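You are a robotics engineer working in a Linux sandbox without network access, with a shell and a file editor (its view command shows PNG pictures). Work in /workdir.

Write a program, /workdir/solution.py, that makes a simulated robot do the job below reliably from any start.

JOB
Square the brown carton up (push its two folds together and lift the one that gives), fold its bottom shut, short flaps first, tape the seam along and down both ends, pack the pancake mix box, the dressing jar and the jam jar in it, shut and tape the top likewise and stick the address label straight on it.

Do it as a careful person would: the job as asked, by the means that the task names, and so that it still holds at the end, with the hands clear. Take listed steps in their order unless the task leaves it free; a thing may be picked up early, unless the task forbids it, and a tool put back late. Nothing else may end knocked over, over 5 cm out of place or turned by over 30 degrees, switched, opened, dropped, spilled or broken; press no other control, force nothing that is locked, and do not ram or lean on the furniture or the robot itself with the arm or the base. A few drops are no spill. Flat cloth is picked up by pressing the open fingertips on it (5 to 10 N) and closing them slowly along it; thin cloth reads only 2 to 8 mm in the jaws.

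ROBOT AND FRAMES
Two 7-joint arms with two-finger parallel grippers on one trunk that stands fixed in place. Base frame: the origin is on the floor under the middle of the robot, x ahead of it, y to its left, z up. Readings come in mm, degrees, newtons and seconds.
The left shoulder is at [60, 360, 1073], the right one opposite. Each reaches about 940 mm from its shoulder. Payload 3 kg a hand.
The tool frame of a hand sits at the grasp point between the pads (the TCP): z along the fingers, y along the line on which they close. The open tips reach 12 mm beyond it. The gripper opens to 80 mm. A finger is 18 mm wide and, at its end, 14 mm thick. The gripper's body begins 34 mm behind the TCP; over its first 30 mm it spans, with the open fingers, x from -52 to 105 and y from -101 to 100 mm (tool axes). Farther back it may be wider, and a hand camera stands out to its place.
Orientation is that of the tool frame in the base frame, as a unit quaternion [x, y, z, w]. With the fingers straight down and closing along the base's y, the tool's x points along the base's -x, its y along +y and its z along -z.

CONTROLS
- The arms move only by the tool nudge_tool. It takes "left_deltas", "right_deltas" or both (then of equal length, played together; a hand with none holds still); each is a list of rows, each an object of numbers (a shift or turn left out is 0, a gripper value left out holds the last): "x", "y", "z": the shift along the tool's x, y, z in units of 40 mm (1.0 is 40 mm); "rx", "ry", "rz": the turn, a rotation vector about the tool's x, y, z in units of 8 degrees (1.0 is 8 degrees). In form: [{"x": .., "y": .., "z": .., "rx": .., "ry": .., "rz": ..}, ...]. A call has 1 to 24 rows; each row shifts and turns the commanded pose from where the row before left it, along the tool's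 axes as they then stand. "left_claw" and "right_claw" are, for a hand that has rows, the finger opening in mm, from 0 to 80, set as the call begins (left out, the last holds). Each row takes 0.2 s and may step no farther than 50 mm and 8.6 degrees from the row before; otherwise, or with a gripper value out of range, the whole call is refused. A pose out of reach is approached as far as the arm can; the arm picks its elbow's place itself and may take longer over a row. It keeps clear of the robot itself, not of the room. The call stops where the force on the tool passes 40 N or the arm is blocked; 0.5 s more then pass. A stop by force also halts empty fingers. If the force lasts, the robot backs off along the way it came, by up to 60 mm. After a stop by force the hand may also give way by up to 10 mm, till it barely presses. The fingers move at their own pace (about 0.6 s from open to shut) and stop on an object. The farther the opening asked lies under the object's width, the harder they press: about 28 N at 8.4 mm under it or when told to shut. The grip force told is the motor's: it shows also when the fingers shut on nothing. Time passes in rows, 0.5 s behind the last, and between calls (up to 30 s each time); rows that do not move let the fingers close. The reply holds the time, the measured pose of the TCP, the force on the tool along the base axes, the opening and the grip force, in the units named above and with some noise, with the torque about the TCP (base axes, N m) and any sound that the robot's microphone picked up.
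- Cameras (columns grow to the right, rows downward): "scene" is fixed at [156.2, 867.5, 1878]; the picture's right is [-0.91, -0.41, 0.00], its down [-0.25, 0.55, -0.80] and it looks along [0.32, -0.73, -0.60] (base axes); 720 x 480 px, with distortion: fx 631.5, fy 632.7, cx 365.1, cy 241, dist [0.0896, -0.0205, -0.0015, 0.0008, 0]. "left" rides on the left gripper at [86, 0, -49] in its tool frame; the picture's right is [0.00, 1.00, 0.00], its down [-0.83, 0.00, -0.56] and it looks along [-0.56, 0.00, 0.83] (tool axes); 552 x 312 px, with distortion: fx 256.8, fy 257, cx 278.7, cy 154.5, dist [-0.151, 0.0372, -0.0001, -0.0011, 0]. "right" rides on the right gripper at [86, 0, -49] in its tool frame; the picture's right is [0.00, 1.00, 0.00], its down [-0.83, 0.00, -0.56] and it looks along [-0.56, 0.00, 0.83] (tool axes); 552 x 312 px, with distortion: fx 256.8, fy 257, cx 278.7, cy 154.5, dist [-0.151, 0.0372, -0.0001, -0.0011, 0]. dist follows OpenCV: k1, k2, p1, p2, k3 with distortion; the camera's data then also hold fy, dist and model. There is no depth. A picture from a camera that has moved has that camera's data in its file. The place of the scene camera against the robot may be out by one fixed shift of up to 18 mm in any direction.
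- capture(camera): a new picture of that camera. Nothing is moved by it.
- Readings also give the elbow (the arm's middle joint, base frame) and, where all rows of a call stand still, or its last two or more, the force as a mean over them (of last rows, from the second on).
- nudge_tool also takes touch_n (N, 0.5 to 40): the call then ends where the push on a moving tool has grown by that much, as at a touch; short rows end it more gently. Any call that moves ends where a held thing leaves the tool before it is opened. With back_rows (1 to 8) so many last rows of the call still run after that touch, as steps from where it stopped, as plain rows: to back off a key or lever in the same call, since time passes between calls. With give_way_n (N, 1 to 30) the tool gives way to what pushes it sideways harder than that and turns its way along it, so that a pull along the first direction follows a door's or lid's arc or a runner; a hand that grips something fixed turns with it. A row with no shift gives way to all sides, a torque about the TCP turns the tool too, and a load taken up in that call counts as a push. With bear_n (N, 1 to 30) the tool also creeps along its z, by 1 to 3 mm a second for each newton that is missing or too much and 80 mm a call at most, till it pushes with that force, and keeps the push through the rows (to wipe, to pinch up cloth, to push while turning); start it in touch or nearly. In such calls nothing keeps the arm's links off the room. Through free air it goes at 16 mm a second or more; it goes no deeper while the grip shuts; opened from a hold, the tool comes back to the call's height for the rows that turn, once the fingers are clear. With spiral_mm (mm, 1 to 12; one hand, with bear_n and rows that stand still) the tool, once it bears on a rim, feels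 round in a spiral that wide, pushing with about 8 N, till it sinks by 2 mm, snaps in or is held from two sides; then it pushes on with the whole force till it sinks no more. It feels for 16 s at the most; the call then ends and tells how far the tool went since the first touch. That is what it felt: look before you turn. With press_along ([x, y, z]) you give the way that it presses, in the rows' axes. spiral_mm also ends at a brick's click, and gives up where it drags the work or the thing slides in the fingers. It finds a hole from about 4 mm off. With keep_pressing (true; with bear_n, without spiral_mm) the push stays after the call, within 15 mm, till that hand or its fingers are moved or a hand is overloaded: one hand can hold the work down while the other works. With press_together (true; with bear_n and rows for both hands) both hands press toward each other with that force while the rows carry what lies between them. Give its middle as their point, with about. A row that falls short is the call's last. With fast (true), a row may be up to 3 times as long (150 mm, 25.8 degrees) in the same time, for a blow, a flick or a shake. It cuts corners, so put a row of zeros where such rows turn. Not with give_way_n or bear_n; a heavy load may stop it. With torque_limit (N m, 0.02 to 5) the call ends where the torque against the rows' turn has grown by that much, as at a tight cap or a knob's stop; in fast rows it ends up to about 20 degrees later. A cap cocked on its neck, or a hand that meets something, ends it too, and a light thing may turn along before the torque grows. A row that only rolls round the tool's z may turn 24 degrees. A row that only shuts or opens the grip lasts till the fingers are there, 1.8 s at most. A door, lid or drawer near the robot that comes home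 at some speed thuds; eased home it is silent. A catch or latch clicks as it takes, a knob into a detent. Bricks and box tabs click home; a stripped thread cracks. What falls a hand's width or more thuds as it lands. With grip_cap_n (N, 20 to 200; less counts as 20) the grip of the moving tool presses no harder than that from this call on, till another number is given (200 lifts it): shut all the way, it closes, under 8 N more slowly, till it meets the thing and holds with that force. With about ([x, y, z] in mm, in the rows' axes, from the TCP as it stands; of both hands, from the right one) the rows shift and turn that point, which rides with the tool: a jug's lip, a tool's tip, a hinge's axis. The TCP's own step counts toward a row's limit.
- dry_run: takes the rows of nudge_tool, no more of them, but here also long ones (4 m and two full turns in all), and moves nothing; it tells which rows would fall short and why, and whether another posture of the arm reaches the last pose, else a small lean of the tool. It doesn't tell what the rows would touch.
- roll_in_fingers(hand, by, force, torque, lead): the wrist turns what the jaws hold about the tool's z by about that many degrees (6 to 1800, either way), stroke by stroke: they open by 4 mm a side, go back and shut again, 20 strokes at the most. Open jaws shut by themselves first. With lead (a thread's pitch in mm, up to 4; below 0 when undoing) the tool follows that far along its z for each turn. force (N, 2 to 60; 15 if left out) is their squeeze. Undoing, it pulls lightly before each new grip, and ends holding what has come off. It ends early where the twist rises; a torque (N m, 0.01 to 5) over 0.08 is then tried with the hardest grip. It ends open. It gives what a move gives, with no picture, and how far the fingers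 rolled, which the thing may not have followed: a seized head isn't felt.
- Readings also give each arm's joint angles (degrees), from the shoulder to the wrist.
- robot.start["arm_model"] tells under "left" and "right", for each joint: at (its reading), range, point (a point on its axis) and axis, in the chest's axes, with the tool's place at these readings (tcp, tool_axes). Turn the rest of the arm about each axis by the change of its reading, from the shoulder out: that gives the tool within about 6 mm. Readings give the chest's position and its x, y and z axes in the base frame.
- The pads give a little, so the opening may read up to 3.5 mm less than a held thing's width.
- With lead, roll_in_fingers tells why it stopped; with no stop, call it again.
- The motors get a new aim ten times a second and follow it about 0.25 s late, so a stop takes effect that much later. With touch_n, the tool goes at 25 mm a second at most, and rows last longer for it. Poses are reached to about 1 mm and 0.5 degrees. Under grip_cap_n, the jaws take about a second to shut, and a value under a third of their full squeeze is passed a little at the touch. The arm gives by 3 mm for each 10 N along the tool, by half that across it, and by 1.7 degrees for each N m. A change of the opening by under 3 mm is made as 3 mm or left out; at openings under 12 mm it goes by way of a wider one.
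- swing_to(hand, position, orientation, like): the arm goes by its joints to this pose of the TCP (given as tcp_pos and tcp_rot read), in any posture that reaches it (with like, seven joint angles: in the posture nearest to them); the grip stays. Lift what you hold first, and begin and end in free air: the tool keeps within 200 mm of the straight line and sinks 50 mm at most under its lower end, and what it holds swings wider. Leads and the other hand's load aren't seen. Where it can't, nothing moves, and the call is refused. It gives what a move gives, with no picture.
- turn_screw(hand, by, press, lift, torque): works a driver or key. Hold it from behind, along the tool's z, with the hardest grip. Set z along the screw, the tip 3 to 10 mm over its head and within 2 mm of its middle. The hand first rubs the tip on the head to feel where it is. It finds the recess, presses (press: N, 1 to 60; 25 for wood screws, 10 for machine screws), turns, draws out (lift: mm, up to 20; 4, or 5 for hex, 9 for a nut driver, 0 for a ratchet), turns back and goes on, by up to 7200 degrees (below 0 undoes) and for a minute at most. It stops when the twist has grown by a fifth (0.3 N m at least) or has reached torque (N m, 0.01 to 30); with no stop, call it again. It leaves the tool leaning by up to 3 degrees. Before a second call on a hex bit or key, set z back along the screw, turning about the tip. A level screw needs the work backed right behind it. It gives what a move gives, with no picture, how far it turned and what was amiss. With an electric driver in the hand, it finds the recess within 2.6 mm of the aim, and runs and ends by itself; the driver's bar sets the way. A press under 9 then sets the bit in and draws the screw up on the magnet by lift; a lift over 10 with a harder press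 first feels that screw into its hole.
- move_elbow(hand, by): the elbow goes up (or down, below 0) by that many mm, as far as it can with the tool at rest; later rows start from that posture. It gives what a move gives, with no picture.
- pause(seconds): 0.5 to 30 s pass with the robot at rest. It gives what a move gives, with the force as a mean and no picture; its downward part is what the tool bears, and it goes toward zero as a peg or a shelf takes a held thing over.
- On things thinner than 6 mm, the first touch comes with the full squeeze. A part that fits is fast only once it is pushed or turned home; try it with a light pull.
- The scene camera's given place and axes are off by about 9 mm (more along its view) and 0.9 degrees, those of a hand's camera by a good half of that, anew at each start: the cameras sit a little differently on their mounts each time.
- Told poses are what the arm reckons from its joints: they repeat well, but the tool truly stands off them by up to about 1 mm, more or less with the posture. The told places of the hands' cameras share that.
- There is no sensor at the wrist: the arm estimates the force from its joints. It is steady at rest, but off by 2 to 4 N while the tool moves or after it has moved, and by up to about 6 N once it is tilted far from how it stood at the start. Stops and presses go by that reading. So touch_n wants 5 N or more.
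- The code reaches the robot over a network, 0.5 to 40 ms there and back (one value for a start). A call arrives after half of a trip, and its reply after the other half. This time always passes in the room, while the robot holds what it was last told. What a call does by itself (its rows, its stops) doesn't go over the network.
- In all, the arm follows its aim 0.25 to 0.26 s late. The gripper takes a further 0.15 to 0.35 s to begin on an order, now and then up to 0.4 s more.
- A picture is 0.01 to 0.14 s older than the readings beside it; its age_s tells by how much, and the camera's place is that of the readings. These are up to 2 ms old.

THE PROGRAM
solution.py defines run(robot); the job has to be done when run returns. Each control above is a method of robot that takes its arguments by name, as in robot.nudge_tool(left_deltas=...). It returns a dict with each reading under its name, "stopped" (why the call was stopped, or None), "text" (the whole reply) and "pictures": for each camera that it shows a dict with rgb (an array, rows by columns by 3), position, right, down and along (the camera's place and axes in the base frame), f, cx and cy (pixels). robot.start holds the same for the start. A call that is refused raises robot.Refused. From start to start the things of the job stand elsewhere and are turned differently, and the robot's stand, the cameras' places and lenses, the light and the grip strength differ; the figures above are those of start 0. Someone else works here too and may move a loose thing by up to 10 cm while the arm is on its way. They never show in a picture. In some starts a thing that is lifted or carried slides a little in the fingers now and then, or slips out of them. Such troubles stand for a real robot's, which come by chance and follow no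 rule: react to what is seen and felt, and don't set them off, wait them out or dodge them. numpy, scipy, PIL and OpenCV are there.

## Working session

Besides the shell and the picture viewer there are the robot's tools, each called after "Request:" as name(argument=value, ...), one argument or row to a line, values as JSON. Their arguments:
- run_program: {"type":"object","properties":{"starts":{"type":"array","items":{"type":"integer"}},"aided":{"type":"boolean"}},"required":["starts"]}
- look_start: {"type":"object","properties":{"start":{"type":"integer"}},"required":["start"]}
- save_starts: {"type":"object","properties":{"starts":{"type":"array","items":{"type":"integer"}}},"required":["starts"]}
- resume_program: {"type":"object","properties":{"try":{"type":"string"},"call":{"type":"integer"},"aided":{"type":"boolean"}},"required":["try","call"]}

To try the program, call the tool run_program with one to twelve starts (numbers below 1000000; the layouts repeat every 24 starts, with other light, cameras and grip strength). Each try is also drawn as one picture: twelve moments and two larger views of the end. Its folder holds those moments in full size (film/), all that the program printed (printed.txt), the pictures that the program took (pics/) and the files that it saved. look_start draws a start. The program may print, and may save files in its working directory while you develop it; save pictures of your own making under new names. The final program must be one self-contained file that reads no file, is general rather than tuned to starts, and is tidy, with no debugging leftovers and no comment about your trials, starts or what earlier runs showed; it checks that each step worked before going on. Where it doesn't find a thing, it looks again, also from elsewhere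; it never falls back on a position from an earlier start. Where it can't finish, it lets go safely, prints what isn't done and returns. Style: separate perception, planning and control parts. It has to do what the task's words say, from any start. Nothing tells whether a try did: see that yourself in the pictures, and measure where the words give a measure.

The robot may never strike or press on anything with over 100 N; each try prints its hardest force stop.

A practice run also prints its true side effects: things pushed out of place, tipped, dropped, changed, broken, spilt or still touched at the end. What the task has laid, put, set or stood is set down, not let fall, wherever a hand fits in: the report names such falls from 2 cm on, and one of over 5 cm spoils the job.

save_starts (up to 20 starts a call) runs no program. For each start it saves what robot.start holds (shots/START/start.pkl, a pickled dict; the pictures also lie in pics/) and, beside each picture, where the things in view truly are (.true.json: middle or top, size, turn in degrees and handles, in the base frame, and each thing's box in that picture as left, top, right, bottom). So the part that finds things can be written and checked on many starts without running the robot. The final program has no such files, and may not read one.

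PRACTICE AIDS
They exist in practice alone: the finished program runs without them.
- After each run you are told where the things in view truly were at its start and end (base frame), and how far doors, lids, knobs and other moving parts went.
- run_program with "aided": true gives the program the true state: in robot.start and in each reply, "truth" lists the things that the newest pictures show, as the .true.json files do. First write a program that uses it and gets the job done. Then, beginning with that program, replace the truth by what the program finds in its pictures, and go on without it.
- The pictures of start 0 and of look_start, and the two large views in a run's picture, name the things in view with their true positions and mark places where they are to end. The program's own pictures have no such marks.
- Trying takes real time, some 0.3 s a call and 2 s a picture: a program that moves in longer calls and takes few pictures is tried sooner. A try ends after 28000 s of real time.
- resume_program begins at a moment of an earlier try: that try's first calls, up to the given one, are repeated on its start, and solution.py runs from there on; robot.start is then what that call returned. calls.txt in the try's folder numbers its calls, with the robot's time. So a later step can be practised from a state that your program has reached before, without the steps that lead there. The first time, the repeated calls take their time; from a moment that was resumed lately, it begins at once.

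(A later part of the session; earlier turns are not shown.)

Request:
run_program(
  starts=[24,26,27,32,33,34,35,41,46,38,45,29],
  aided=true,
)

```text
start 24: the simulator could not run this start; take another

start 26: the program ran to its end; ended at 1835 s after 849 calls; force stops 0; side effects: none; picture: runs/085_start26/film.png
truly, at the start (base frame, mm): brown carton middle [660.0, -272.0, 742.0], turned -73.0 degrees; pancake mix box middle [751.0, 20.0, 761.0], turned -179.0 degrees; brown carton inside top [618.0, -285.0, 818.0], turned -73.0 degrees; dressing jar middle [776.0, -77.0, 772.0], turned 52.0 degrees; jam jar middle [620.0, -77.0, 772.0], turned -162.0 degrees; address label middle [688.0, -606.0, 815.0], turned -81.0 degrees; brown carton back bottom flap middle [618.0, -441.0, 751.0], turned to 0.0 degrees (shut 90.0, open 0.0); brown carton front bottom flap middle [575.0, -297.0, 742.0], turned to 0.0 degrees (shut 90.0, open 0.0); brown carton left bottom flap middle [570.0, -268.0, 748.0], turned to 0.0 degrees (shut 90.0, open 0.0); brown carton right bottom flap middle [631.0, -469.0, 744.0], turned to -0.0 degrees (shut 90.0, open 0.0); brown carton back wall middle [703.0, -416.0, 751.0], turned to 178.0 degrees (shut 90.0, open 0.0); brown carton left wall middle [652.0, -243.0, 748.0], turned to 2.0 degrees (shut 90.0, open 0.0); label feeder middle [713.0, -602.0, 777.0], turned -81.0 degrees; leaflet middle [963.0, -97.0, 885.0], turned -91.0 degrees; brown carton back top flap middle [788.0, -390.0, 751.0], turned to 0.0 degrees (shut 90.0, open 0.0); brown carton left top flap middle [733.0, -219.0, 748.0], turned to 0.0 degrees (shut 90.0, open 0.0)
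truly, at the end (base frame, mm): brown carton middle [648.0, -283.0, 792.0], turned 179.0 degrees; pancake mix box middle [647.0, -205.0, 764.0], turned -91.0 degrees; brown carton inside top [649.0, -206.0, 748.0], turned 179.0 degrees; dressing jar middle [705.0, -206.0, 780.0], turned -6.0 degrees; jam jar middle [592.0, -203.0, 780.0], turned -62.0 degrees; address label middle [651.0, -170.0, 845.0], turned -92.0 degrees; brown carton front top flap middle [649.0, -245.0, 843.0], turned to 90.1 degrees (shut 90.0, open 0.0); brown carton right top flap middle [578.0, -203.0, 839.0], turned to 89.9 degrees (shut 90.0, open 0.0); label feeder middle [714.0, -602.0, 777.0], turned -81.0 degrees
truly, parts that move: brown carton back bottom flap turns from 90 (shut) to 0 (open) degrees: 0 at the start, -1.5 to 90.3 on the way, 90 at the end; brown carton front bottom flap turns from 90 (shut) to 0 (open) degrees: 0 at the start, 0 to 90.3 on the way, 90 at the end; brown carton left bottom flap turns from 90 (shut) to 0 (open) degrees: 0 at the start, 0 to 106 on the way, 89.7 at the end; brown carton right bottom flap turns from 90 (shut) to 0 (open) degrees: -0 at the start, -0.1 to 109.3 on the way, 89.7 at the end; brown carton back wall turns from 90 (shut) to 0 (open) degrees: 178 at the start, 45.1 to 178 on the way, 92.5 at the end; brown carton left wall turns from 90 (shut) to 0 (open) degrees: 2 at the start, 2 to 134.9 on the way, 87.5 at the end; brown carton back top flap turns from 90 (shut) to 0 (open) degrees: 0 at the start, -97.9 to 90.3 on the way, 90.2 at the end; brown carton left top flap turns from 90 (shut) to 0 (open) degrees: 0 at the start, -0.7 to 109.7 on the way, 89.9 at the end
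DONE 1835

start 27: the program ran to its end; ended at 914 s after 423 calls; force stops 0; side effects: none; picture: runs/085_start27/film.png
truly, at the start (base frame, mm): brown carton middle [665.0, -228.0, 742.0], turned -91.0 degrees; pancake mix box middle [639.0, 30.0, 761.0], turned 61.0 degrees; brown carton inside top [621.0, -228.0, 818.0], turned -91.0 degrees; dressing jar middle [672.0, -77.0, 772.0], turned 80.0 degrees; jam jar middle [811.0, -58.0, 772.0], turned 18.0 degrees; address label middle [715.0, -578.0, 815.0], turned -97.0 degrees; brown carton back bottom flap middle [574.0, -377.0, 751.0], turned to 0.0 degrees (shut 90.0, open 0.0); brown carton right bottom flap middle [578.0, -407.0, 744.0], turned to -0.0 degrees (shut 90.0, open 0.0); brown carton back wall middle [663.0, -378.0, 751.0], turned to 178.0 degrees (shut 90.0, open 0.0); brown carton right wall middle [663.0, -408.0, 744.0], turned to 2.0 degrees (shut 90.0, open 0.0); brown carton front bottom flap middle [576.0, -227.0, 742.0], turned to 0.0 degrees (shut 90.0, open 0.0); brown carton left bottom flap middle [581.0, -197.0, 748.0], turned to 0.0 degrees (shut 90.0, open 0.0)
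truly, at the end (base frame, mm): brown carton middle [652.0, -292.0, 792.0], turned -180.0 degrees; pancake mix box middle [606.0, 49.0, 761.0], turned 61.0 degrees; dressing jar middle [738.0, 6.0, 772.0], turned 80.0 degrees; jam jar middle [663.0, -7.0, 772.0], turned 19.0 degrees; address label middle [715.0, -578.0, 815.0], turned -97.0 degrees; brown carton front top flap middle [652.0, -293.0, 881.0], turned to -0.8 degrees (shut 90.0, open 0.0); brown carton right top flap middle [541.0, -216.0, 877.0], turned to 0.0 degrees (shut 90.0, open 0.0); brown carton right wall middle [541.0, -216.0, 792.0], turned to 87.5 degrees (shut 90.0, open 0.0)
truly, parts that move: brown carton back bottom flap turns from 90 (shut) to 0 (open) degrees: 0 at the start, -1.8 to 90.3 on the way, 90.1 at the end; brown carton right bottom flap turns from 90 (shut) to 0 (open) degrees: -0 at the start, -0 to 109.8 on the way, 89.8 at the end; brown carton back wall turns from 90 (shut) to 0 (open) degrees: 178 at the start, 45 to 178 on the way, 92.5 at the end; brown carton right wall turns from 90 (shut) to 0 (open) degrees: 2 at the start, 2 to 135 on the way, 87.5 at the end; brown carton front bottom flap turns from 90 (shut) to 0 (open) degrees: 0 at the start, -1 to 90.3 on the way, 90.1 at the end; brown carton left bottom flap turns from 90 (shut) to 0 (open) degrees: 0 at the start, 0 to 108.7 on the way, 89.8 at the end; brown carton right top flap turns from 90 (shut) to 0 (open) degrees: -0 at the start, -0 to -0 on the way, 0 at the end; brown carton back top flap turns from 90 (shut) to 0 (open) degrees: 0 at the start, -0.2 to 13.6 on the way, 1.2 at the end
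FAIL the right hand finds no way there

start 32: the program ran to its end; ended at 1482 s after 689 calls; force stops 0; side effects: none; picture: runs/085_start32/film.png
truly, at the start (base frame, mm): brown carton middle [707.0, -255.0, 742.0], turned -90.0 degrees; pancake mix box middle [601.0, -49.0, 761.0], turned 147.0 degrees; brown carton inside top [662.0, -255.0, 818.0], turned -90.0 degrees; dressing jar middle [758.0, -20.0, 772.0], turned -17.0 degrees; jam jar middle [836.0, 36.0, 772.0], turned 50.0 degrees; address label middle [687.0, -615.0, 815.0], turned -90.0 degrees; brown carton back bottom flap middle [618.0, -405.0, 751.0], turned to 0.0 degrees (shut 90.0, open 0.0); brown carton back wall middle [707.0, -405.0, 751.0], turned to 178.0 degrees (shut 90.0, open 0.0); brown carton front bottom flap middle [618.0, -255.0, 742.0], turned to 0.0 degrees (shut 90.0, open 0.0); brown carton left bottom flap middle [622.0, -225.0, 748.0], turned to 0.0 degrees (shut 90.0, open 0.0); brown carton left wall middle [707.0, -225.0, 748.0], turned to 2.0 degrees (shut 90.0, open 0.0); brown carton back top flap middle [796.0, -405.0, 751.0], turned to 0.0 degrees (shut 90.0, open 0.0); label feeder middle [713.0, -615.0, 777.0], turned -90.0 degrees; brown carton front top flap middle [796.0, -255.0, 742.0], turned to 0.0 degrees (shut 90.0, open 0.0); brown carton left top flap middle [792.0, -225.0, 748.0], turned to 0.0 degrees (shut 90.0, open 0.0)
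truly, at the end (base frame, mm): brown carton middle [647.0, -280.0, 792.0], turned 178.0 degrees; dressing jar middle [707.0, -205.0, 780.0], turned 54.0 degrees; jam jar middle [592.0, -194.0, 780.0], turned 152.0 degrees; address label middle [651.0, -165.0, 845.0], turned -92.0 degrees; brown carton front top flap middle [648.0, -242.0, 843.0], turned to 90.1 degrees (shut 90.0, open 0.0); brown carton right top flap middle [579.0, -199.0, 839.0], turned to 89.9 degrees (shut 90.0, open 0.0); label feeder middle [713.0, -615.0, 777.0], turned -90.0 degrees
truly, parts that move: brown carton back bottom flap turns from 90 (shut) to 0 (open) degrees: 0 at the start, -1.5 to 90.3 on the way, 90 at the end; brown carton back wall turns from 90 (shut) to 0 (open) degrees: 178 at the start, 45.2 to 178 on the way, 91.9 at the end; brown carton front bottom flap turns from 90 (shut) to 0 (open) degrees: 0 at the start, -0.7 to 90.3 on the way, 90 at the end; brown carton left bottom flap turns from 90 (shut) to 0 (open) degrees: 0 at the start, 0 to 108.2 on the way, 89.7 at the end; brown carton left wall turns from 90 (shut) to 0 (open) degrees: 2 at the start, 2 to 134.8 on the way, 88.1 at the end; brown carton back top flap turns from 90 (shut) to 0 (open) degrees: 0 at the start, -97.7 to 90.3 on the way, 90.2 at the end; brown carton front top flap turns from 90 (shut) to 0 (open) degrees: 0 at the start, -97.8 to 90.3 on the way, 90.1 at the end; brown carton left top flap turns from 90 (shut) to 0 (open) degrees: 0 at the start, -2.1 to 109.1 on the way, 89.9 at the end
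DONE 1482

start 33: the program ran to its end; ended at 1665 s after 892 calls; force stops 0; side effects: parcel label is still touched; picture: runs/085_start33/film.png
truly, at the start (base frame, mm): brown carton middle [707.0, -255.0, 742.0], turned -90.0 degrees; pancake mix box middle [657.0, -83.0, 761.0], turned -139.0 degrees; brown carton inside top [662.0, -255.0, 818.0], turned -90.0 degrees; dressing jar middle [826.0, 21.0, 772.0], turned 108.0 degrees; jam jar middle [693.0, 88.0, 772.0], turned 3.0 degrees; address label middle [687.0, -615.0, 815.0], turned -90.0 degrees; brown carton back bottom flap middle [618.0, -405.0, 751.0], turned to 0.0 degrees (shut 90.0, open 0.0); brown carton right bottom flap middle [622.0, -435.0, 744.0], turned to -0.0 degrees (shut 90.0, open 0.0); brown carton back wall middle [707.0, -405.0, 751.0], turned to 178.0 degrees (shut 90.0, open 0.0); brown carton front bottom flap middle [618.0, -255.0, 742.0], turned to 0.0 degrees (shut 90.0, open 0.0); brown carton left bottom flap middle [622.0, -225.0, 748.0], turned to 0.0 degrees (shut 90.0, open 0.0); label feeder middle [713.0, -615.0, 777.0], turned -90.0 degrees; brown carton left wall middle [707.0, -225.0, 748.0], turned to 2.0 degrees (shut 90.0, open 0.0)
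truly, at the end (base frame, mm): brown carton middle [652.0, -281.0, 792.0], turned 178.0 degrees; dressing jar middle [710.0, -208.0, 780.0], turned 158.0 degrees; jam jar middle [597.0, -202.0, 780.0], turned 129.0 degrees; address label middle [422.0, -561.0, 1047.0], turned 1.0 degrees; brown carton front top flap middle [653.0, -243.0, 843.0], turned to 90.2 degrees (shut 90.0, open 0.0); brown carton right top flap middle [583.0, -201.0, 839.0], turned to 90.0 degrees (shut 90.0, open 0.0); label feeder middle [713.0, -615.0, 777.0], turned -90.0 degrees
truly, parts that move: brown carton back bottom flap turns from 90 (shut) to 0 (open) degrees: 0 at the start, -1.7 to 90.3 on the way, 90 at the end; brown carton right bottom flap turns from 90 (shut) to 0 (open) degrees: -0 at the start, -0.1 to 109.2 on the way, 89.7 at the end; brown carton back wall turns from 90 (shut) to 0 (open) degrees: 178 at the start, 45.1 to 178 on the way, 92.3 at the end; brown carton front bottom flap turns from 90 (shut) to 0 (open) degrees: 0 at the start, -0.1 to 90.3 on the way, 90 at the end; brown carton left bottom flap turns from 90 (shut) to 0 (open) degrees: 0 at the start, 0 to 105.4 on the way, 89.7 at the end; brown carton left wall turns from 90 (shut) to 0 (open) degrees: 2 at the start, 2 to 134.9 on the way, 87.7 at the end; brown carton back top flap turns from 90 (shut) to 0 (open) degrees: 0 at the start, -97.9 to 90.3 on the way, 90.3 at the end; brown carton left top flap turns from 90 (shut) to 0 (open) degrees: 0 at the start, -1.7 to 108.6 on the way, 90 at the end
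FAIL the label feeder is not to be seen

start 34: the program ran to its end; ended at 1578 s after 716 calls; force stops 0; side effects: none; picture: runs/085_start34/film.png
truly, at the start (base frame, mm): brown carton middle [681.0, -280.0, 742.0], turned -62.0 degrees; pancake mix box middle [621.0, 47.0, 761.0], turned -8.0 degrees; brown carton inside top [642.0, -301.0, 818.0], turned -62.0 degrees; dressing jar middle [804.0, -62.0, 772.0], turned 24.0 degrees; jam jar middle [730.0, 26.0, 772.0], turned 54.0 degrees; address label middle [661.0, -644.0, 815.0], turned -69.0 degrees; brown carton left bottom flap middle [592.0, -293.0, 748.0], turned to 0.0 degrees (shut 90.0, open 0.0); brown carton front bottom flap middle [603.0, -322.0, 742.0], turned to 0.0 degrees (shut 90.0, open 0.0); brown carton left wall middle [668.0, -254.0, 748.0], turned to 2.0 degrees (shut 90.0, open 0.0); brown carton back bottom flap middle [672.0, -454.0, 751.0], turned to 0.0 degrees (shut 90.0, open 0.0); brown carton back wall middle [751.0, -413.0, 751.0], turned to 178.0 degrees (shut 90.0, open 0.0); brown carton left top flap middle [743.0, -214.0, 748.0], turned to 0.0 degrees (shut 90.0, open 0.0); brown carton front top flap middle [760.0, -239.0, 742.0], turned to 0.0 degrees (shut 90.0, open 0.0); label feeder middle [685.0, -635.0, 777.0], turned -69.0 degrees; leaflet middle [960.0, -99.0, 885.0], turned -87.0 degrees
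truly, at the end (base frame, mm): brown carton middle [646.0, -277.0, 792.0], turned 177.0 degrees; pancake mix box middle [648.0, -199.0, 764.0], turned 87.0 degrees; brown carton inside top [650.0, -200.0, 748.0], turned 177.0 degrees; dressing jar middle [710.0, -204.0, 780.0], turned 131.0 degrees; jam jar middle [590.0, -195.0, 780.0], turned -101.0 degrees; address label middle [653.0, -166.0, 845.0], turned -93.0 degrees; label feeder middle [686.0, -635.0, 777.0], turned -68.0 degrees; brown carton front top flap middle [648.0, -239.0, 843.0], turned to 90.1 degrees (shut 90.0, open 0.0); brown carton right top flap middle [579.0, -195.0, 839.0], turned to 89.9 degrees (shut 90.0, open 0.0)
truly, parts that move: brown carton left bottom flap turns from 90 (shut) to 0 (open) degrees: 0 at the start, 0 to 104.5 on the way, 89.7 at the end; brown carton front bottom flap turns from 90 (shut) to 0 (open) degrees: 0 at the start, -0.4 to 90.3 on the way, 90 at the end; brown carton left wall turns from 90 (shut) to 0 (open) degrees: 2 at the start, 2 to 135 on the way, 87.7 at the end; brown carton back bottom flap turns from 90 (shut) to 0 (open) degrees: 0 at the start, -1.5 to 90.3 on the way, 90 at the end; brown carton back wall turns from 90 (shut) to 0 (open) degrees: 178 at the start, 45 to 178 on the way, 92.3 at the end; brown carton left top flap turns from 90 (shut) to 0 (open) degrees: 0 at the start, -1.1 to 108.8 on the way, 89.9 at the end; brown carton front top flap turns from 90 (shut) to 0 (open) degrees: 0 at the start, -98.5 to 90.3 on the way, 90.1 at the end; brown carton back top flap turns from 90 (shut) to 0 (open) degrees: 0 at the start, -97.5 to 90.3 on the way, 90.2 at the end
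DONE 1578

start 35: the program ran to its end; ended at 1497 s after 668 calls; force stops 0; side effects: none; picture: runs/085_start35/film.png
truly, at the start (base frame, mm): brown carton middle [707.0, -255.0, 742.0], turned -90.0 degrees; pancake mix box middle [578.0, 11.0, 761.0], turned 94.0 degrees; brown carton inside top [662.0, -255.0, 818.0], turned -90.0 degrees; dressing jar middle [779.0, -50.0, 772.0], turned 37.0 degrees; jam jar middle [723.0, 80.0, 772.0], turned -146.0 degrees; address label middle [687.0, -615.0, 815.0], turned -90.0 degrees; brown carton back bottom flap middle [618.0, -405.0, 751.0], turned to 0.0 degrees (shut 90.0, open 0.0); brown carton back wall middle [707.0, -405.0, 751.0], turned to 178.0 degrees (shut 90.0, open 0.0); brown carton front bottom flap middle [618.0, -255.0, 742.0], turned to 0.0 degrees (shut 90.0, open 0.0); label feeder middle [713.0, -615.0, 777.0], turned -90.0 degrees; brown carton left bottom flap middle [622.0, -225.0, 748.0], turned to 0.0 degrees (shut 90.0, open 0.0); brown carton back top flap middle [796.0, -405.0, 751.0], turned to 0.0 degrees (shut 90.0, open 0.0); brown carton left wall middle [707.0, -225.0, 748.0], turned to 2.0 degrees (shut 90.0, open 0.0); brown carton front top flap middle [796.0, -255.0, 742.0], turned to 0.0 degrees (shut 90.0, open 0.0)
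truly, at the end (base frame, mm): brown carton middle [648.0, -291.0, 792.0], turned 179.0 degrees; pancake mix box middle [646.0, -215.0, 764.0], turned 90.0 degrees; brown carton inside top [649.0, -214.0, 748.0], turned 179.0 degrees; dressing jar middle [703.0, -210.0, 780.0], turned 90.0 degrees; jam jar middle [590.0, -219.0, 780.0], turned 60.0 degrees; address label middle [647.0, -177.0, 845.0], turned -90.0 degrees; brown carton right top flap middle [577.0, -212.0, 839.0], turned to 89.9 degrees (shut 90.0, open 0.0); brown carton front top flap middle [648.0, -253.0, 843.0], turned to 90.1 degrees (shut 90.0, open 0.0); label feeder middle [713.0, -615.0, 777.0], turned -90.0 degrees; brown carton right wall middle [539.0, -213.0, 792.0], turned to 87.6 degrees (shut 90.0, open 0.0)
truly, parts that move: brown carton back bottom flap turns from 90 (shut) to 0 (open) degrees: 0 at the start, -1 to 90.3 on the way, 90 at the end; brown carton back wall turns from 90 (shut) to 0 (open) degrees: 178 at the start, 45 to 178 on the way, 92.4 at the end; brown carton front bottom flap turns from 90 (shut) to 0 (open) degrees: 0 at the start, -1.1 to 90.3 on the way, 90 at the end; brown carton left bottom flap turns from 90 (shut) to 0 (open) degrees: 0 at the start, 0 to 105.6 on the way, 89.7 at the end; brown carton back top flap turns from 90 (shut) to 0 (open) degrees: 0 at the start, -97.7 to 90.3 on the way, 90.2 at the end; brown carton left wall turns from 90 (shut) to 0 (open) degrees: 2 at the start, 2 to 135 on the way, 87.6 at the end; brown carton front top flap turns from 90 (shut) to 0 (open) degrees: 0 at the start, -97.7 to 90.3 on the way, 90.1 at the end; brown carton left top flap turns from 90 (shut) to 0 (open) degrees: 0 at the start, -0.6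 to 108.7 on the way, 89.9 at the end
DONE 1497

start 41: the program ran to its end; ended at 1590 s after 735 calls; force stops 0; side effects: none; picture: runs/085_start41/film.png
truly, at the start (base frame, mm): brown carton middle [707.0, -255.0, 742.0], turned -90.0 degrees; pancake mix box middle [634.0, 26.0, 761.0], turned 146.0 degrees; brown carton inside top [662.0, -255.0, 818.0], turned -90.0 degrees; dressing jar middle [829.0, -26.0, 772.0], turned 117.0 degrees; jam jar middle [788.0, 70.0, 772.0], turned -89.0 degrees; address label middle [687.0, -615.0, 815.0], turned -90.0 degrees; brown carton back bottom flap middle [618.0, -405.0, 751.0], turned to 0.0 degrees (shut 90.0, open 0.0); brown carton right bottom flap middle [622.0, -435.0, 744.0], turned to -0.0 degrees (shut 90.0, open 0.0); brown carton front bottom flap middle [618.0, -255.0, 742.0], turned to 0.0 degrees (shut 90.0, open 0.0); brown carton left bottom flap middle [622.0, -225.0, 748.0], turned to 0.0 degrees (shut 90.0, open 0.0); brown carton back wall middle [707.0, -405.0, 751.0], turned to 178.0 degrees (shut 90.0, open 0.0); brown carton right wall middle [707.0, -435.0, 744.0], turned to 2.0 degrees (shut 90.0, open 0.0); brown carton left wall middle [707.0, -225.0, 748.0], turned to 2.0 degrees (shut 90.0, open 0.0); label feeder middle [713.0, -615.0, 777.0], turned -90.0 degrees; brown carton back top flap middle [796.0, -405.0, 751.0], turned to 0.0 degrees (shut 90.0, open 0.0)
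truly, at the end (base frame, mm): brown carton middle [644.0, -284.0, 792.0], turned 178.0 degrees; pancake mix box middle [646.0, -205.0, 764.0], turned 88.0 degrees; dressing jar middle [706.0, -208.0, 780.0], turned 167.0 degrees; jam jar middle [585.0, -205.0, 780.0], turned 42.0 degrees; address label middle [651.0, -171.0, 845.0], turned -92.0 degrees; brown carton front top flap middle [646.0, -246.0, 843.0], turned to 90.1 degrees (shut 90.0, open 0.0); brown carton right top flap middle [576.0, -203.0, 839.0], turned to 89.9 degrees (shut 90.0, open 0.0); label feeder middle [713.0, -615.0, 777.0], turned -90.0 degrees
truly, parts that move: brown carton back bottom flap turns from 90 (shut) to 0 (open) degrees: 0 at the start, -1.4 to 90.3 on the way, 90 at the end; brown carton right bottom flap turns from 90 (shut) to 0 (open) degrees: -0 at the start, -0.1 to 108.8 on the way, 89.7 at the end; brown carton front bottom flap turns from 90 (shut) to 0 (open) degrees: 0 at the start, -0.9 to 90.3 on the way, 90 at the end; brown carton left bottom flap turns from 90 (shut) to 0 (open) degrees: 0 at the start, 0 to 107.5 on the way, 89.7 at the end; brown carton back wall turns from 90 (shut) to 0 (open) degrees: 178 at the start, 45 to 178 on the way, 92.1 at the end; brown carton right wall turns from 90 (shut) to 0 (open) degrees: 2 at the start, 2 to 135 on the way, 87.9 at the end; brown carton left wall turns from 90 (shut) to 0 (open) degrees: 2 at the start, 2 to 135 on the way, 87.9 at the end; brown carton back top flap turns from 90 (shut) to 0 (open) degrees: 0 at the start, -97.3 to 90.3 on the way, 90.2 at the end
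DONE 1590

start 46: the program ran to its end; ended at 1570 s after 711 calls; force stops 0; side effects: none; picture: runs/085_start46/film.png
truly, at the start (base frame, mm): pancake mix box middle [663.0, -23.0, 761.0], turned 93.0 degrees; brown carton inside top [640.0, -267.0, 818.0], turned -98.0 degrees; dressing jar middle [791.0, -18.0, 772.0], turned -115.0 degrees; jam jar middle [788.0, 71.0, 772.0], turned -69.0 degrees; address label middle [662.0, -632.0, 815.0], turned -82.0 degrees; brown carton back bottom flap middle [576.0, -410.0, 751.0], turned to 0.0 degrees (shut 90.0, open 0.0); brown carton back wall middle [664.0, -422.0, 751.0], turned to 178.0 degrees (shut 90.0, open 0.0); brown carton front bottom flap middle [597.0, -261.0, 742.0], turned to 0.0 degrees (shut 90.0, open 0.0); brown carton left bottom flap middle [605.0, -232.0, 748.0], turned to 0.0 degrees (shut 90.0, open 0.0); brown carton left wall middle [689.0, -244.0, 748.0], turned to 2.0 degrees (shut 90.0, open 0.0); label feeder middle [688.0, -628.0, 777.0], turned -82.0 degrees; brown carton back top flap middle [752.0, -434.0, 751.0], turned to 0.0 degrees (shut 90.0, open 0.0); brown carton front top flap middle [772.0, -286.0, 742.0], turned to 0.0 degrees (shut 90.0, open 0.0); brown carton left top flap middle [773.0, -256.0, 748.0], turned to 0.0 degrees (shut 90.0, open 0.0)
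truly, at the end (base frame, mm): brown carton middle [652.0, -281.0, 792.0], turned 179.0 degrees; dressing jar middle [710.0, -207.0, 780.0], turned -44.0 degrees; jam jar middle [596.0, -203.0, 780.0], turned 56.0 degrees; address label middle [653.0, -169.0, 845.0], turned -92.0 degrees; label feeder middle [689.0, -628.0, 777.0], turned -82.0 degrees; brown carton front top flap middle [653.0, -243.0, 843.0], turned to 90.1 degrees (shut 90.0, open 0.0); brown carton right top flap middle [582.0, -201.0, 839.0], turned to 89.9 degrees (shut 90.0, open 0.0)
truly, parts that move: brown carton back bottom flap turns from 90 (shut) to 0 (open) degrees: 0 at the start, -1.2 to 90.3 on the way, 90 at the end; brown carton back wall turns from 90 (shut) to 0 (open) degrees: 178 at the start, 45 to 178 on the way, 92.5 at the end; brown carton front bottom flap turns from 90 (shut) to 0 (open) degrees: 0 at the start, -0.7 to 90.3 on the way, 90 at the end; brown carton left bottom flap turns from 90 (shut) to 0 (open) degrees: 0 at the start, 0 to 108.5 on the way, 89.7 at the end; brown carton left wall turns from 90 (shut) to 0 (open) degrees: 2 at the start, 2 to 135 on the way, 87.5 at the end; brown carton back top flap turns from 90 (shut) to 0 (open) degrees: 0 at the start, -97.5 to 90.3 on the way, 90.2 at the end; brown carton front top flap turns from 90 (shut) to 0 (open) degrees: 0 at the start, -98.4 to 90.3 on the way, 90.1 at the end; brown carton left top flap turns from 90 (shut) to 0 (open) degrees: 0 at the start, -1.8 to 110 on the way, 89.9 at the end
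DONE 1570

start 38: the program ran to its end; ended at 1281 s after 613 calls; force stops 1, the hardest at 40 N; side effects: none; picture: runs/085_start38/film.png
truly, at the start (base frame, mm): brown carton middle [707.0, -255.0, 742.0], turned -90.0 degrees; pancake mix box middle [665.0, 72.0, 761.0], turned -45.0 degrees; brown carton inside top [662.0, -255.0, 818.0], turned -90.0 degrees; dressing jar middle [810.0, -85.0, 772.0], turned 26.0 degrees; jam jar middle [774.0, 36.0, 772.0], turned -124.0 degrees; address label middle [687.0, -615.0, 815.0], turned -90.0 degrees; brown carton back bottom flap middle [618.0, -405.0, 751.0], turned to 0.0 degrees (shut 90.0, open 0.0); brown carton right bottom flap middle [622.0, -435.0, 744.0], turned to -0.0 degrees (shut 90.0, open 0.0); brown carton front bottom flap middle [618.0, -255.0, 742.0], turned to 0.0 degrees (shut 90.0, open 0.0); brown carton left bottom flap middle [622.0, -225.0, 748.0], turned to 0.0 degrees (shut 90.0, open 0.0); brown carton back wall middle [707.0, -405.0, 751.0], turned to 178.0 degrees (shut 90.0, open 0.0); brown carton left wall middle [707.0, -225.0, 748.0], turned to 2.0 degrees (shut 90.0, open 0.0); label feeder middle [713.0, -615.0, 777.0], turned -90.0 degrees; brown carton back top flap middle [796.0, -405.0, 751.0], turned to 0.0 degrees (shut 90.0, open 0.0); brown carton front top flap middle [796.0, -255.0, 742.0], turned to 0.0 degrees (shut 90.0, open 0.0)
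truly, at the end (base frame, mm): brown carton middle [612.0, -257.0, 866.0], turned -5.0 degrees; pancake mix box middle [661.0, 81.0, 761.0], turned -15.0 degrees; brown carton inside top [619.0, -180.0, 911.0], turned -5.0 degrees; dressing jar middle [842.0, -54.0, 772.0], turned 26.0 degrees; jam jar middle [774.0, 36.0, 772.0], turned -124.0 degrees; address label middle [687.0, -615.0, 815.0], turned -90.0 degrees; brown carton front bottom flap middle [615.0, -227.0, 941.0], turned to 51.9 degrees (shut 90.0, open 0.0); brown carton left bottom flap middle [551.0, -174.0, 915.0], turned to 87.2 degrees (shut 90.0, open 0.0); brown carton left wall middle [513.0, -171.0, 866.0], turned to 89.8 degrees (shut 90.0, open 0.0); label feeder middle [713.0, -615.0, 777.0], turned -90.0 degrees
truly, parts that move: brown carton back bottom flap turns from 90 (shut) to 0 (open) degrees: 0 at the start, -0.7 to 90.3 on the way, 52 at the end; brown carton right bottom flap turns from 90 (shut) to 0 (open) degrees: -0 at the start, -0.1 to 108.6 on the way, 87.2 at the end; brown carton front bottom flap turns from 90 (shut) to 0 (open) degrees: 0 at the start, -0.6 to 90.3 on the way, 51.9 at the end; brown carton left bottom flap turns from 90 (shut) to 0 (open) degrees: 0 at the start, 0 to 105.6 on the way, 87.2 at the end; brown carton back wall turns from 90 (shut) to 0 (open) degrees: 178 at the start, 45 to 178 on the way, 90.2 at the end; brown carton left wall turns from 90 (shut) to 0 (open) degrees: 2 at the start, 2 to 135 on the way, 89.8 at the end; brown carton back top flap turns from 90 (shut) to 0 (open) degrees: 0 at the start, -0.5 to 12.8 on the way, 5.2 at the end; brown carton front top flap turns from 90 (shut) to 0 (open) degrees: 0 at the start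, -8.9 to 1.8 on the way, 0.8 at the end
FAIL stopped in row 1 (right hand): the force on the tool passed its limit at 40 N (the readings are from after the stop); the commanded pose is now the measured one

start 45: the program ran to its end; ended at 1574 s after 719 calls; force stops 0; side effects: none; picture: runs/085_start45/film.png
truly, at the start (base frame, mm): brown carton middle [656.0, -264.0, 742.0], turned -67.0 degrees; pancake mix box middle [696.0, 43.0, 761.0], turned 90.0 degrees; brown carton inside top [615.0, -281.0, 818.0], turned -67.0 degrees; dressing jar middle [817.0, 80.0, 772.0], turned -142.0 degrees; jam jar middle [774.0, -73.0, 772.0], turned 9.0 degrees; address label middle [628.0, -643.0, 815.0], turned -115.0 degrees; brown carton left bottom flap middle [566.0, -269.0, 748.0], turned to 0.0 degrees (shut 90.0, open 0.0); brown carton front bottom flap middle [574.0, -298.0, 742.0], turned to 0.0 degrees (shut 90.0, open 0.0); brown carton left wall middle [644.0, -236.0, 748.0], turned to 2.0 degrees (shut 90.0, open 0.0); brown carton back bottom flap middle [632.0, -436.0, 751.0], turned to 0.0 degrees (shut 90.0, open 0.0); brown carton back wall middle [714.0, -402.0, 751.0], turned to 178.0 degrees (shut 90.0, open 0.0); brown carton left top flap middle [723.0, -203.0, 748.0], turned to 0.0 degrees (shut 90.0, open 0.0); brown carton front top flap middle [738.0, -229.0, 742.0], turned to 0.0 degrees (shut 90.0, open 0.0)
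truly, at the end (base frame, mm): brown carton middle [650.0, -293.0, 792.0], turned -180.0 degrees; pancake mix box middle [648.0, -215.0, 764.0], turned 90.0 degrees; dressing jar middle [704.0, -209.0, 780.0], turned -93.0 degrees; jam jar middle [591.0, -221.0, 780.0], turned -169.0 degrees; address label middle [653.0, -180.0, 845.0], turned -90.0 degrees; label feeder middle [652.0, -654.0, 777.0], turned -115.0 degrees; brown carton right top flap middle [578.0, -215.0, 839.0], turned to 89.9 degrees (shut 90.0, open 0.0); brown carton front top flap middle [650.0, -255.0, 843.0], turned to 90.1 degrees (shut 90.0, open 0.0); brown carton right wall middle [540.0, -217.0, 792.0], turned to 87.8 degrees (shut 90.0, open 0.0)
truly, parts that move: brown carton left bottom flap turns from 90 (shut) to 0 (open) degrees: 0 at the start, 0 to 109.3 on the way, 89.7 at the end; brown carton front bottom flap turns from 90 (shut) to 0 (open) degrees: 0 at the start, -1.3 to 90.3 on the way, 90 at the end; brown carton left wall turns from 90 (shut) to 0 (open) degrees: 2 at the start, 2 to 134.9 on the way, 87.8 at the end; brown carton back bottom flap turns from 90 (shut) to 0 (open) degrees: 0 at the start, -1.5 to 90.3 on the way, 90 at the end; brown carton back wall turns from 90 (shut) to 0 (open) degrees: 178 at the start, 45.1 to 178 on the way, 92.2 at the end; brown carton left top flap turns from 90 (shut) to 0 (open) degrees: 0 at the start, -0.5 to 107.4 on the way, 89.9 at the end; brown carton front top flap turns from 90 (shut) to 0 (open) degrees: 0 at the start, -97.7 to 90.3 on the way, 90.1 at the end; brown carton back top flap turns from 90 (shut) to 0 (open) degrees: 0 at the start, -98.1 to 90.3 on the way, 90.2 at the end
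DONE 1574

start 29: the program ran to its end; ended at 1706 s after 780 calls; force stops 0; side effects: none; picture: runs/085_start29/film.png
truly, at the start (base frame, mm): brown carton middle [681.0, -242.0, 742.0], turned -102.0 degrees; pancake mix box middle [648.0, -35.0, 761.0], turned 104.0 degrees; brown carton inside top [637.0, -233.0, 818.0], turned -102.0 degrees; dressing jar middle [801.0, -81.0, 772.0], turned 121.0 degrees; jam jar middle [775.0, 87.0, 772.0], turned 156.0 degrees; address label middle [646.0, -572.0, 815.0], turned -94.0 degrees; brown carton back bottom flap middle [563.0, -371.0, 751.0], turned to 0.0 degrees (shut 90.0, open 0.0); brown carton right bottom flap middle [561.0, -401.0, 744.0], turned to -0.0 degrees (shut 90.0, open 0.0); brown carton back wall middle [650.0, -389.0, 751.0], turned to 178.0 degrees (shut 90.0, open 0.0); brown carton front bottom flap middle [594.0, -224.0, 742.0], turned to 0.0 degrees (shut 90.0, open 0.0); brown carton right wall middle [644.0, -419.0, 744.0], turned to 2.0 degrees (shut 90.0, open 0.0); brown carton left bottom flap middle [604.0, -196.0, 748.0], turned to 0.0 degrees (shut 90.0, open 0.0); brown carton left wall middle [687.0, -213.0, 748.0], turned to 2.0 degrees (shut 90.0, open 0.0); leaflet middle [946.0, -184.0, 885.0], turned -94.0 degrees
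truly, at the end (base frame, mm): brown carton middle [648.0, -284.0, 792.0], turned 178.0 degrees; dressing jar middle [707.0, -208.0, 780.0], turned 86.0 degrees; jam jar middle [595.0, -207.0, 780.0], turned -15.0 degrees; address label middle [648.0, -171.0, 845.0], turned -92.0 degrees; label feeder middle [672.0, -574.0, 777.0], turned -94.0 degrees; brown carton front top flap middle [649.0, -246.0, 843.0], turned to 90.1 degrees (shut 90.0, open 0.0); brown carton right top flap middle [578.0, -204.0, 839.0], turned to 89.8 degrees (shut 90.0, open 0.0)
truly, parts that move: brown carton back bottom flap turns from 90 (shut) to 0 (open) degrees: 0 at the start, -1.8 to 90.3 on the way, 90 at the end; brown carton right bottom flap turns from 90 (shut) to 0 (open) degrees: -0 at the start, -0.1 to 109.7 on the way, 89.7 at the end; brown carton back wall turns from 90 (shut) to 0 (open) degrees: 178 at the start, 45 to 178 on the way, 92.5 at the end; brown carton front bottom flap turns from 90 (shut) to 0 (open) degrees: 0 at the start, -0.2 to 90.3 on the way, 90 at the end; brown carton right wall turns from 90 (shut) to 0 (open) degrees: 2 at the start, 2 to 135 on the way, 87.5 at the end; brown carton left bottom flap turns from 90 (shut) to 0 (open) degrees: 0 at the start, 0 to 104.1 on the way, 89.7 at the end; brown carton left wall turns from 90 (shut) to 0 (open) degrees: 2 at the start, 2 to 135 on the way, 87.5 at the end; brown carton back top flap turns from 90 (shut) to 0 (open) degrees: 0 at the start, -97.8 to 90.3 on the way, 90.1 at the end
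DONE 1706
```

```bash
cd /workdir; for s in 27 33 38; do echo "--- $s"; grep -E "==|TROUBLE|FAIL|DONE|stopped|THUD|SHORT|NOTE" runs/085_start$s/log.txt | cut -c1-190; done; echo; grep -E "TROUBLE|stopped|THUD|SHORT" runs/085_start{26,32,34,35,41,46,45,29}/log.txt | cut -c9-190; ls runs/085_start24; tail -3 runs/085_start24/log.txt
```

```text
--- 27
== 0 survey 0 call 0
== 1 square_up 39 call 15
  NOTE lift (array([-0.7, 16.7,  3.5]), array([ -0.1, -18.3,   0. ]))
  NOTE lift (array([ 1.6,  9.7, -1.3]), array([ 0.8, -8.5,  1.6]))
== 2 stand_up 168 call 80
== 3 close 203 call 94
  NOTE sunk (np.float64(-0.4), np.float64(15.2), array([-14. , -15.1]))
  NOTE sunk (np.float64(-0.2), np.float64(-0.4), array([-15.5, -18.2]))
  NOTE rips ['rr', 'rrrrrrrrrrrrrr', 'r']
  NOTE cut (16, ['snap'])
== 4 return_gun 648 call 262
== 5 turn_over 707 call 280
== 6 open_out 799 call 306
  TROUBLE the jam jar is not in the fingers [('take', 2073)]
  TROUBLE the right hand finds no way there [('open_out', 2399), ('shift', 2157), ('carry', 2126), ('approach', 2035), ('reach', 1886)]
  TROUBLE the right hand finds no way there [('open_out', 2399), ('shift', 2157), ('carry', 2126), ('approach', 2035), ('reach', 1886)]
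  TROUBLE the right hand finds no way there [('open_out', 2399), ('shift', 2157), ('carry', 2126), ('approach', 2035), ('reach', 1886)]
FAIL the right hand finds no way there
--- 33
== 0 survey 0 call 0
== 1 square_up 40 call 14
  NOTE lift (array([ 1.2, 15.7,  2.2]), array([ -3.8, -13.3,   0.3]))
  NOTE lift (array([ 2.9, 10.8, -1.9]), array([-1.8, -7. ,  0.6]))
== 2 stand_up 181 call 78
== 3 close 229 call 96
  NOTE sunk (np.float64(0.1), np.float64(0.5), array([-14.3, -13.9]))
  NOTE rips ['rr', 'rrrrrrrrrrrrrr', 'r']
  NOTE cut (18, ['snap'])
== 4 return_gun 582 call 225
== 5 turn_over 635 call 243
== 6 open_out 729 call 272
== 7 pack 849 call 320
== 8 gather 984 call 380
== 9 close 1020 call 392
  NOTE sunk (np.float64(0.1), np.float64(1.0), array([-13.4, -13.2]))
  NOTE rips ['rr', 'rrrrrrrrrrrrrr', 'r']
  NOTE cut (16, ['snap'])
== 10 return_gun 1369 call 520
== 11 label 1423 call 538
  TROUBLE the right hand finds no way there [('label', 2587), ('lay_label', 2559), ('reach', 1886)]
  TROUBLE the label feeder is not to be seen [('label', 2587), ('lay_label', 2551), ('find', 2013)]
  TROUBLE the label feeder is not to be seen [('label', 2587), ('lay_label', 2552), ('approach', 2040), ('find', 2013)]
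FAIL the label feeder is not to be seen
--- 38
== 0 survey 0 call 0
== 1 square_up 39 call 14
  NOTE lift (array([ 3.7, 14.2, -0.1]), array([  1.1, -15.9,  -0.4]))
  NOTE lift (array([ 3.2,  9.6, -1.4]), array([ 0.7, -5.9, -1. ]))
== 2 stand_up 171 call 77
== 3 close 211 call 93
  NOTE sunk (np.float64(67.7), np.float64(109.4), array([-11.4, -15.2]))
  NOTE sunk (np.float64(52.2), np.float64(108.3), array([-12.1, -14.9]))
  NOTE sunk (np.float64(36.7), np.float64(17.0), array([-11.8, -14.4]))
  NOTE sunk (np.float64(26.0), np.float64(107.0), array([-11.8, -13.8]))
  TROUBLE the tape gun does not stay in the fingers [('close', 2359), ('tape', 2525), ('bring_gun', 2479)]
  NOTE sunk (np.float64(32.6), np.float64(53.8), array([-12.5, -14.7]))
  NOTE sunk (np.float64(5.1), np.float64(38.4), array([-11.7, -13.3]))
  NOTE sunk (np.float64(53.4), np.float64(106.9), array([-12.4, -15.3]))
  NOTE sunk (np.float64(50.6), np.float64(105.2), array([-11.7, -13.3]))
  TROUBLE the tape gun does not stay in the fingers [('close', 2359), ('tape', 2525), ('bring_gun', 2479)]
  NOTE sunk (np.float64(35.4), np.float64(92.8), array([-11.2, -12.9]))
  NOTE sunk (np.float64(24.5), np.float64(100.6), array([-12. , -13.7]))
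  TROUBLE stopped in row 1 (right hand): the force on the tool passed its limit at 40 N (the readings are from after the stop); the commanded pose is now the measured one [('close', 2359), (
FAIL stopped in row 1 (right hand): the force on the tool passed its limit at 40 N (the readings are from after the stop); the commanded pose is now the measured one

_start26/log.txt:  TROUBLE the tape has not stuck all along the seam and down both ends [('close', 2359), ('tape', 2535)]
_start41/log.txt:  TROUBLE stopped in row 9 (right hand): the held thing left the tool; the commanded pose is now the measured one [('asked', 2621), ('ask', 1770)]
_start29/log.txt:  TROUBLE the tape has not stuck all along the seam and down both ends [('close', 2359), ('tape', 2535)]
log.txt
look001.pkl
look002.pkl
look003.pkl
look004.pkl
look005.pkl
look006.pkl
look007.pkl
look008.pkl
look009.pkl
look010.pkl
look011.pkl
look012.pkl
look013.pkl
look014.pkl
look015.pkl
look016.pkl
look017.pkl
look018.pkl
look019.pkl
look020.pkl
look021.pkl
look022.pkl
look023.pkl
look024.pkl
look025.pkl
look026.pkl
look027.pkl
look028.pkl
look029.pkl
look030.pkl
look031.pkl
look032.pkl
look033.pkl
look034.pkl
look035.pkl
look036.pkl
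look037.pkl
look038.pkl
look039.pkl
look040.pkl
look041.pkl
look042.pkl
look043.pkl
look044.pkl
look045.pkl
look046.pkl
look047.pkl
look048.pkl
look049.pkl
look050.pkl
look051.pkl
look052.pkl
look053.pkl
look054.pkl
look055.pkl
look056.pkl
look057.pkl
look058.pkl
look059.pkl
look060.pkl
look061.pkl
look062.pkl
look063.pkl
look064.pkl
look065.pkl
look066.pkl
look067.pkl
look068.pkl
look069.pkl
look070.pkl
look071.pkl
look072.pkl
look073.pkl
look074.pkl
look075.pkl
look076.pkl
look077.pkl
pics
printed.txt
solution.py
   76 t1520 left [1.4 0.1 3. ] [-2.6  3.3  0. ] 12.3 (array([-2.9, 37.2,  0.5]), 0, -92)
   77 t1523 state [  35.   52.   -8.   69.   59.   63. -182.] [-78. -55. 112. 131. 124.  12.  30.]
  TROUBLE the robot refused: the controller broke the call off; the robot may have moved [('label', 2587), ('lay_label', 2574), ('park', 2066), ('park', 1893), ('travel', 1917), ('asked', 2621), ('ask', 1764)]
```

```bash
cd /workdir; grep -n -E "seat|start|sunk|tape gun|locate" runs/085_start38/log.txt | cut -c1-200 | sed -n 1,30p; echo; grep -E "sunk|rips|TROUBLE" runs/083_start14/log.txt | cut -c1-160; echo; tail -12 runs/085_start24/log.txt | cut -c1-220; grep -E "rips|sunk|cut" runs/085_start{26,29,24}/log.txt | cut -c9-150
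```

```text
27:   20 t456 seat [ 4.1  1.1 20. ] [1.3 0.1 1.3] 22.1 (array([-44.5,  17.6,   0.8]), 0, 87)
28:  NOTE sunk (np.float64(67.7), np.float64(109.4), array([-11.4, -15.2]))
29:   21 t490 start [ 4.9 -0.8 19.4] [ 0.8  1.1 -6.5] 22.1 (array([-42.2,  17.5,  13.8]), 106, 104)
32:   24 t530 seat [3.7 1.3 5.4] [ 2.  -0.8  0.7] 22.1 (array([-43.5,  16.6,   0.4]), 0, 87)
33:  NOTE sunk (np.float64(52.2), np.float64(108.3), array([-12.1, -14.9]))
34:   25 t552 start [ 4.   2.3 26.8] [ 1.1  0.7 -5.2] 22.1 (array([-41.2,  17.2,  14.3]), 108, 102)
37:   28 t593 seat [2.8 2.5 6.9] [ 3.4 -1.2 -1.2] 22.1 (array([-43.9,  17.1,   0.8]), 0, 87)
38:  NOTE sunk (np.float64(36.7), np.float64(17.0), array([-11.8, -14.4]))
39:   29 t613 start [ 2.7  2.5 25.8] [ 2.2  3.1 -5.1] 22.1 (array([-42.3,  17.8,  14.3]), 107, 104)
42:   32 t653 seat [2.  0.3 5. ] [-1.  -2.1  0.3] 22.1 (array([-43.3,  17.5,  -0. ]), 0, 87)
43:  NOTE sunk (np.float64(26.0), np.float64(107.0), array([-11.8, -13.8]))
44:   33 t672 start [ 3.3  1.1 25.3] [ 2.5 -0.9 -4.4] 22.1 (array([-40.8,  17.9,  13.7]), 108, 103)
46:  TROUBLE the tape gun does not stay in the fingers [('close', 2359), ('tape', 2525), ('bring_gun', 2479)]
53:   41 t793 seat [ 2.1 -0.4 20.9] [ 1.1 -0.2 -0.3] 22.1 (array([-43.1,  17. ,   0. ]), 0, 87)
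54:  NOTE sunk (np.float64(32.6), np.float64(53.8), array([-12.5, -14.7]))
55:   42 t811 start [ 5.7 -2.3 20.7] [ 0.2 -0.9 -4.7] 22.1 (array([-41.1,  17.6,  13.5]), 108, 99)
58:   45 t853 seat [1.3 1.4 7.6] [ 0.3 -1.4  0.4] 22.1 (array([-42.8,  17.1,   0.4]), 0, 87)
59:  NOTE sunk (np.float64(5.1), np.float64(38.4), array([-11.7, -13.3]))
60:   46 t875 start [ 4.   0.5 25.9] [ 0.9  1.1 -3.5] 21.8 (array([-31.7,  17. ,  35.8]), 117, 94)
63:   49 t914 seat [3.9 2.1 4.9] [ 1.4 -1.  -1. ] 22.1 (array([-43.4,  17. ,   0.2]), 0, 86)
64:  NOTE sunk (np.float64(53.4), np.float64(106.9), array([-12.4, -15.3]))
65:   50 t936 start [ 4.5  1.1 26.4] [ 1.5  1.1 -4.1] 22.1 (array([-40.6,  17.9,  14.1]), 108, 98)
68:   53 t977 seat [1.5 3.7 5.8] [ 0.8 -2.   1.7] 22.1 (array([-42.9,  17.2,   0.6]), 0, 86)
69:  NOTE sunk (np.float64(50.6), np.float64(105.2), array([-11.7, -13.3]))
70:   54 t998 start [ 2.   4.6 26.7] [ 1.4  0.2 -5.2] 22.1 (array([-40.5,  17. ,  14.2]), 109, 99)
72:  TROUBLE the tape gun does not stay in the fingers [('close', 2359), ('tape', 2525), ('bring_gun', 2479)]
79:   62 t1130 seat [ 1.2  0.1 21. ] [0.5 0.6 0.8] 22.1 (array([-41.7,  16.8,   0.7]), 0, 86)
80:  NOTE sunk (np.float64(35.4), np.float64(92.8), array([-11.2, -12.9]))
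81:   63 t1150 start [ 3.6 -0.6 19.7] [-1.6  1.3 -5.1] 22.1 (array([-39.7,  17.3,  15.3]), 109, 96)
84:   66 t1192 seat [3.3 0.1 6. ] [ 0.6 -1.2  2.2] 22.1 (array([-44.1,  17.2,   0.3]), 0, 85)

  TROUBLE the dressing jar is not in the fingers [('take', 2063)]
  NOTE sunk (np.float64(-0.1), np.float64(1.5), array([-13. , -15.6]))
  NOTE rips ['rr', 'rrrrrrrrrrrr', '']
  TROUBLE the tape has not stuck all along the seam and down both ends [('closed', 2685), ('close', 2347), ('tape', 2521)]
  NOTE sunk (np.float64(-1.6), np.float64(12.1), array([-12.9, -30.4]))
  NOTE sunk (np.float64(-0.2), np.float64(17.1), array([-14.4, -35.7]))
  NOTE sunk (np.float64(-1.1), np.float64(7.9), array([-14.2, -33.1]))
  NOTE sunk (np.float64(0.4), np.float64(10.4), array([-15.8, -36.5]))
  TROUBLE the tape gun does not stay in the fingers [('closed', 2685), ('close', 2347), ('tape', 2511), ('bring_gun', 2465)]
  NOTE sunk (np.float64(0.9), np.float64(14.9), array([-15.9, -35.7]))
  NOTE sunk (np.float64(1.1), np.float64(21.5), array([-15.6, -36.8]))
  NOTE sunk (np.float64(0.6), np.float64(9.8), array([-16.1, -37.1]))
  NOTE sunk (np.float64(0.1), np.float64(-1.2), array([-14.6, -17.1]))
  NOTE rips ['', '', '']
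  TROUBLE the tape has not stuck all along the seam and down both ends [('closed', 2685), ('close', 2347), ('tape', 2521)]

   67 t1430   cart 123/142 [ 652.6 -205.2] -1.9 [90 90 90 90] 92.2 err[ 2.2 -0.5 -0.2] true 90 90 90 90 skew 87.7  
   68 t1434 r MISS  [ 700.3 -598.5] -17 err(1.3 -0.5 -0.3)  
   69 t1436 r   labe 42/42 [ 701. -599.] -17 err(2.0 -1.0 0.2)  
   70 t1446 r MISS  [ 701. -599.] -17 err(2.0 -1.0 0.2)  
   71 t1451 r MISS  [ 701. -599.] -17 err(2.0 -1.0 0.2)  
   72 t1458 r   labe 42/42 [ 700.6 -599.9] -17 err(1.6 -1.9 0.2)  
   73 t1470 r MISS  [ 700.6 -599.9] -17 err(1.6 -1.9 0.2)  
   74 t1490 over [3.1 0.8 1.3] [-3.4  1.6 -0.5] 0.2 (array([28.1, 37.2, 95.5]), 55, -92)
   75 t1513 pinned [ 1.4 -0.1  4.9] [-4.   3.4  5.9] 0.2 (array([ 2.1, 37.3, 13.5]), 0, -92)
   76 t1520 left [1.4 0.1 3. ] [-2.6  3.3  0. ] 12.3 (array([-2.9, 37.2,  0.5]), 0, -92)
   77 t1523 state [  35.   52.   -8.   69.   59.   63. -182.] [-78. -55. 112. 131. 124.  12.  30.]
  TROUBLE the robot refused: the controller broke the call off; the robot may have moved [('label', 2587), ('lay_label', 2574), ('park', 2066), ('park', 1893), ('travel', 1917), ('asked', 2621), ('ask', 1764)]
_start26/log.txt:  NOTE sunk (np.float64(0.1), np.float64(5.2), array([-16.3, -19.2]))
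_start26/log.txt:  NOTE rips ['', 'rrrrrrrrrrrrr', 'r']
_start26/log.txt:  NOTE cut (16, ['snap'])
_start26/log.txt:  NOTE sunk (np.float64(1.3), np.float64(25.6), array([-16.9, -18.3]))
_start26/log.txt:  NOTE sunk (np.float64(2.3), np.float64(31.5), array([-16.6, -19.6]))
_start26/log.txt:  NOTE sunk (np.float64(-0.2), np.float64(3.7), array([-16.4, -18.1]))
_start26/log.txt:  NOTE rips ['r', 'rrrrrrrrrrrrrr', 'r']
_start26/log.txt:  NOTE cut (20, ['snap'])
_start26/log.txt:  NOTE sunk (np.float64(-0.0), np.float64(3.9), array([-16.5, -20.3]))
_start26/log.txt:  NOTE rips ['r', 'rrrrrrrrrrrrrr', 'r']
_start26/log.txt:  NOTE cut (18, ['snap'])
_start29/log.txt:  NOTE sunk (np.float64(-0.1), np.float64(0.6), array([-17.7, -18.7]))
_start29/log.txt:  NOTE rips ['', 'rrrrrrrrrrrrr', 'r']
_start29/log.txt:  NOTE cut (16, ['snap'])
_start29/log.txt:  NOTE sunk (np.float64(-0.2), np.float64(-0.4), array([-17.5, -17.9]))
_start29/log.txt:  NOTE rips ['rr', 'rrrrrrrrrrrrrr', 'r']
_start29/log.txt:  NOTE cut (18, ['snap'])
_start29/log.txt:  NOTE sunk (np.float64(-0.3), np.float64(-0.8), array([-17.8, -17.1]))
_start29/log.txt:  NOTE rips ['rr', 'rrrrrrrrrrrrrr', 'r']
_start29/log.txt:  NOTE cut (16, ['snap'])
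_start24/log.txt:  NOTE sunk (np.float64(-0.2), np.float64(-0.5), array([-25.6, -24.8]))
_start24/log.txt:  NOTE rips ['rr', 'rrrrrrrrrrrrrr', 'r']
_start24/log.txt:  NOTE cut (20, ['snap'])
_start24/log.txt:  NOTE sunk (np.float64(0.3), np.float64(1.6), array([-24.9, -26.3]))
_start24/log.txt:  NOTE rips ['rr', 'rrrrrrrrrrrrrr', 'r']
_start24/log.txt:  NOTE cut (16, ['snap'])
```

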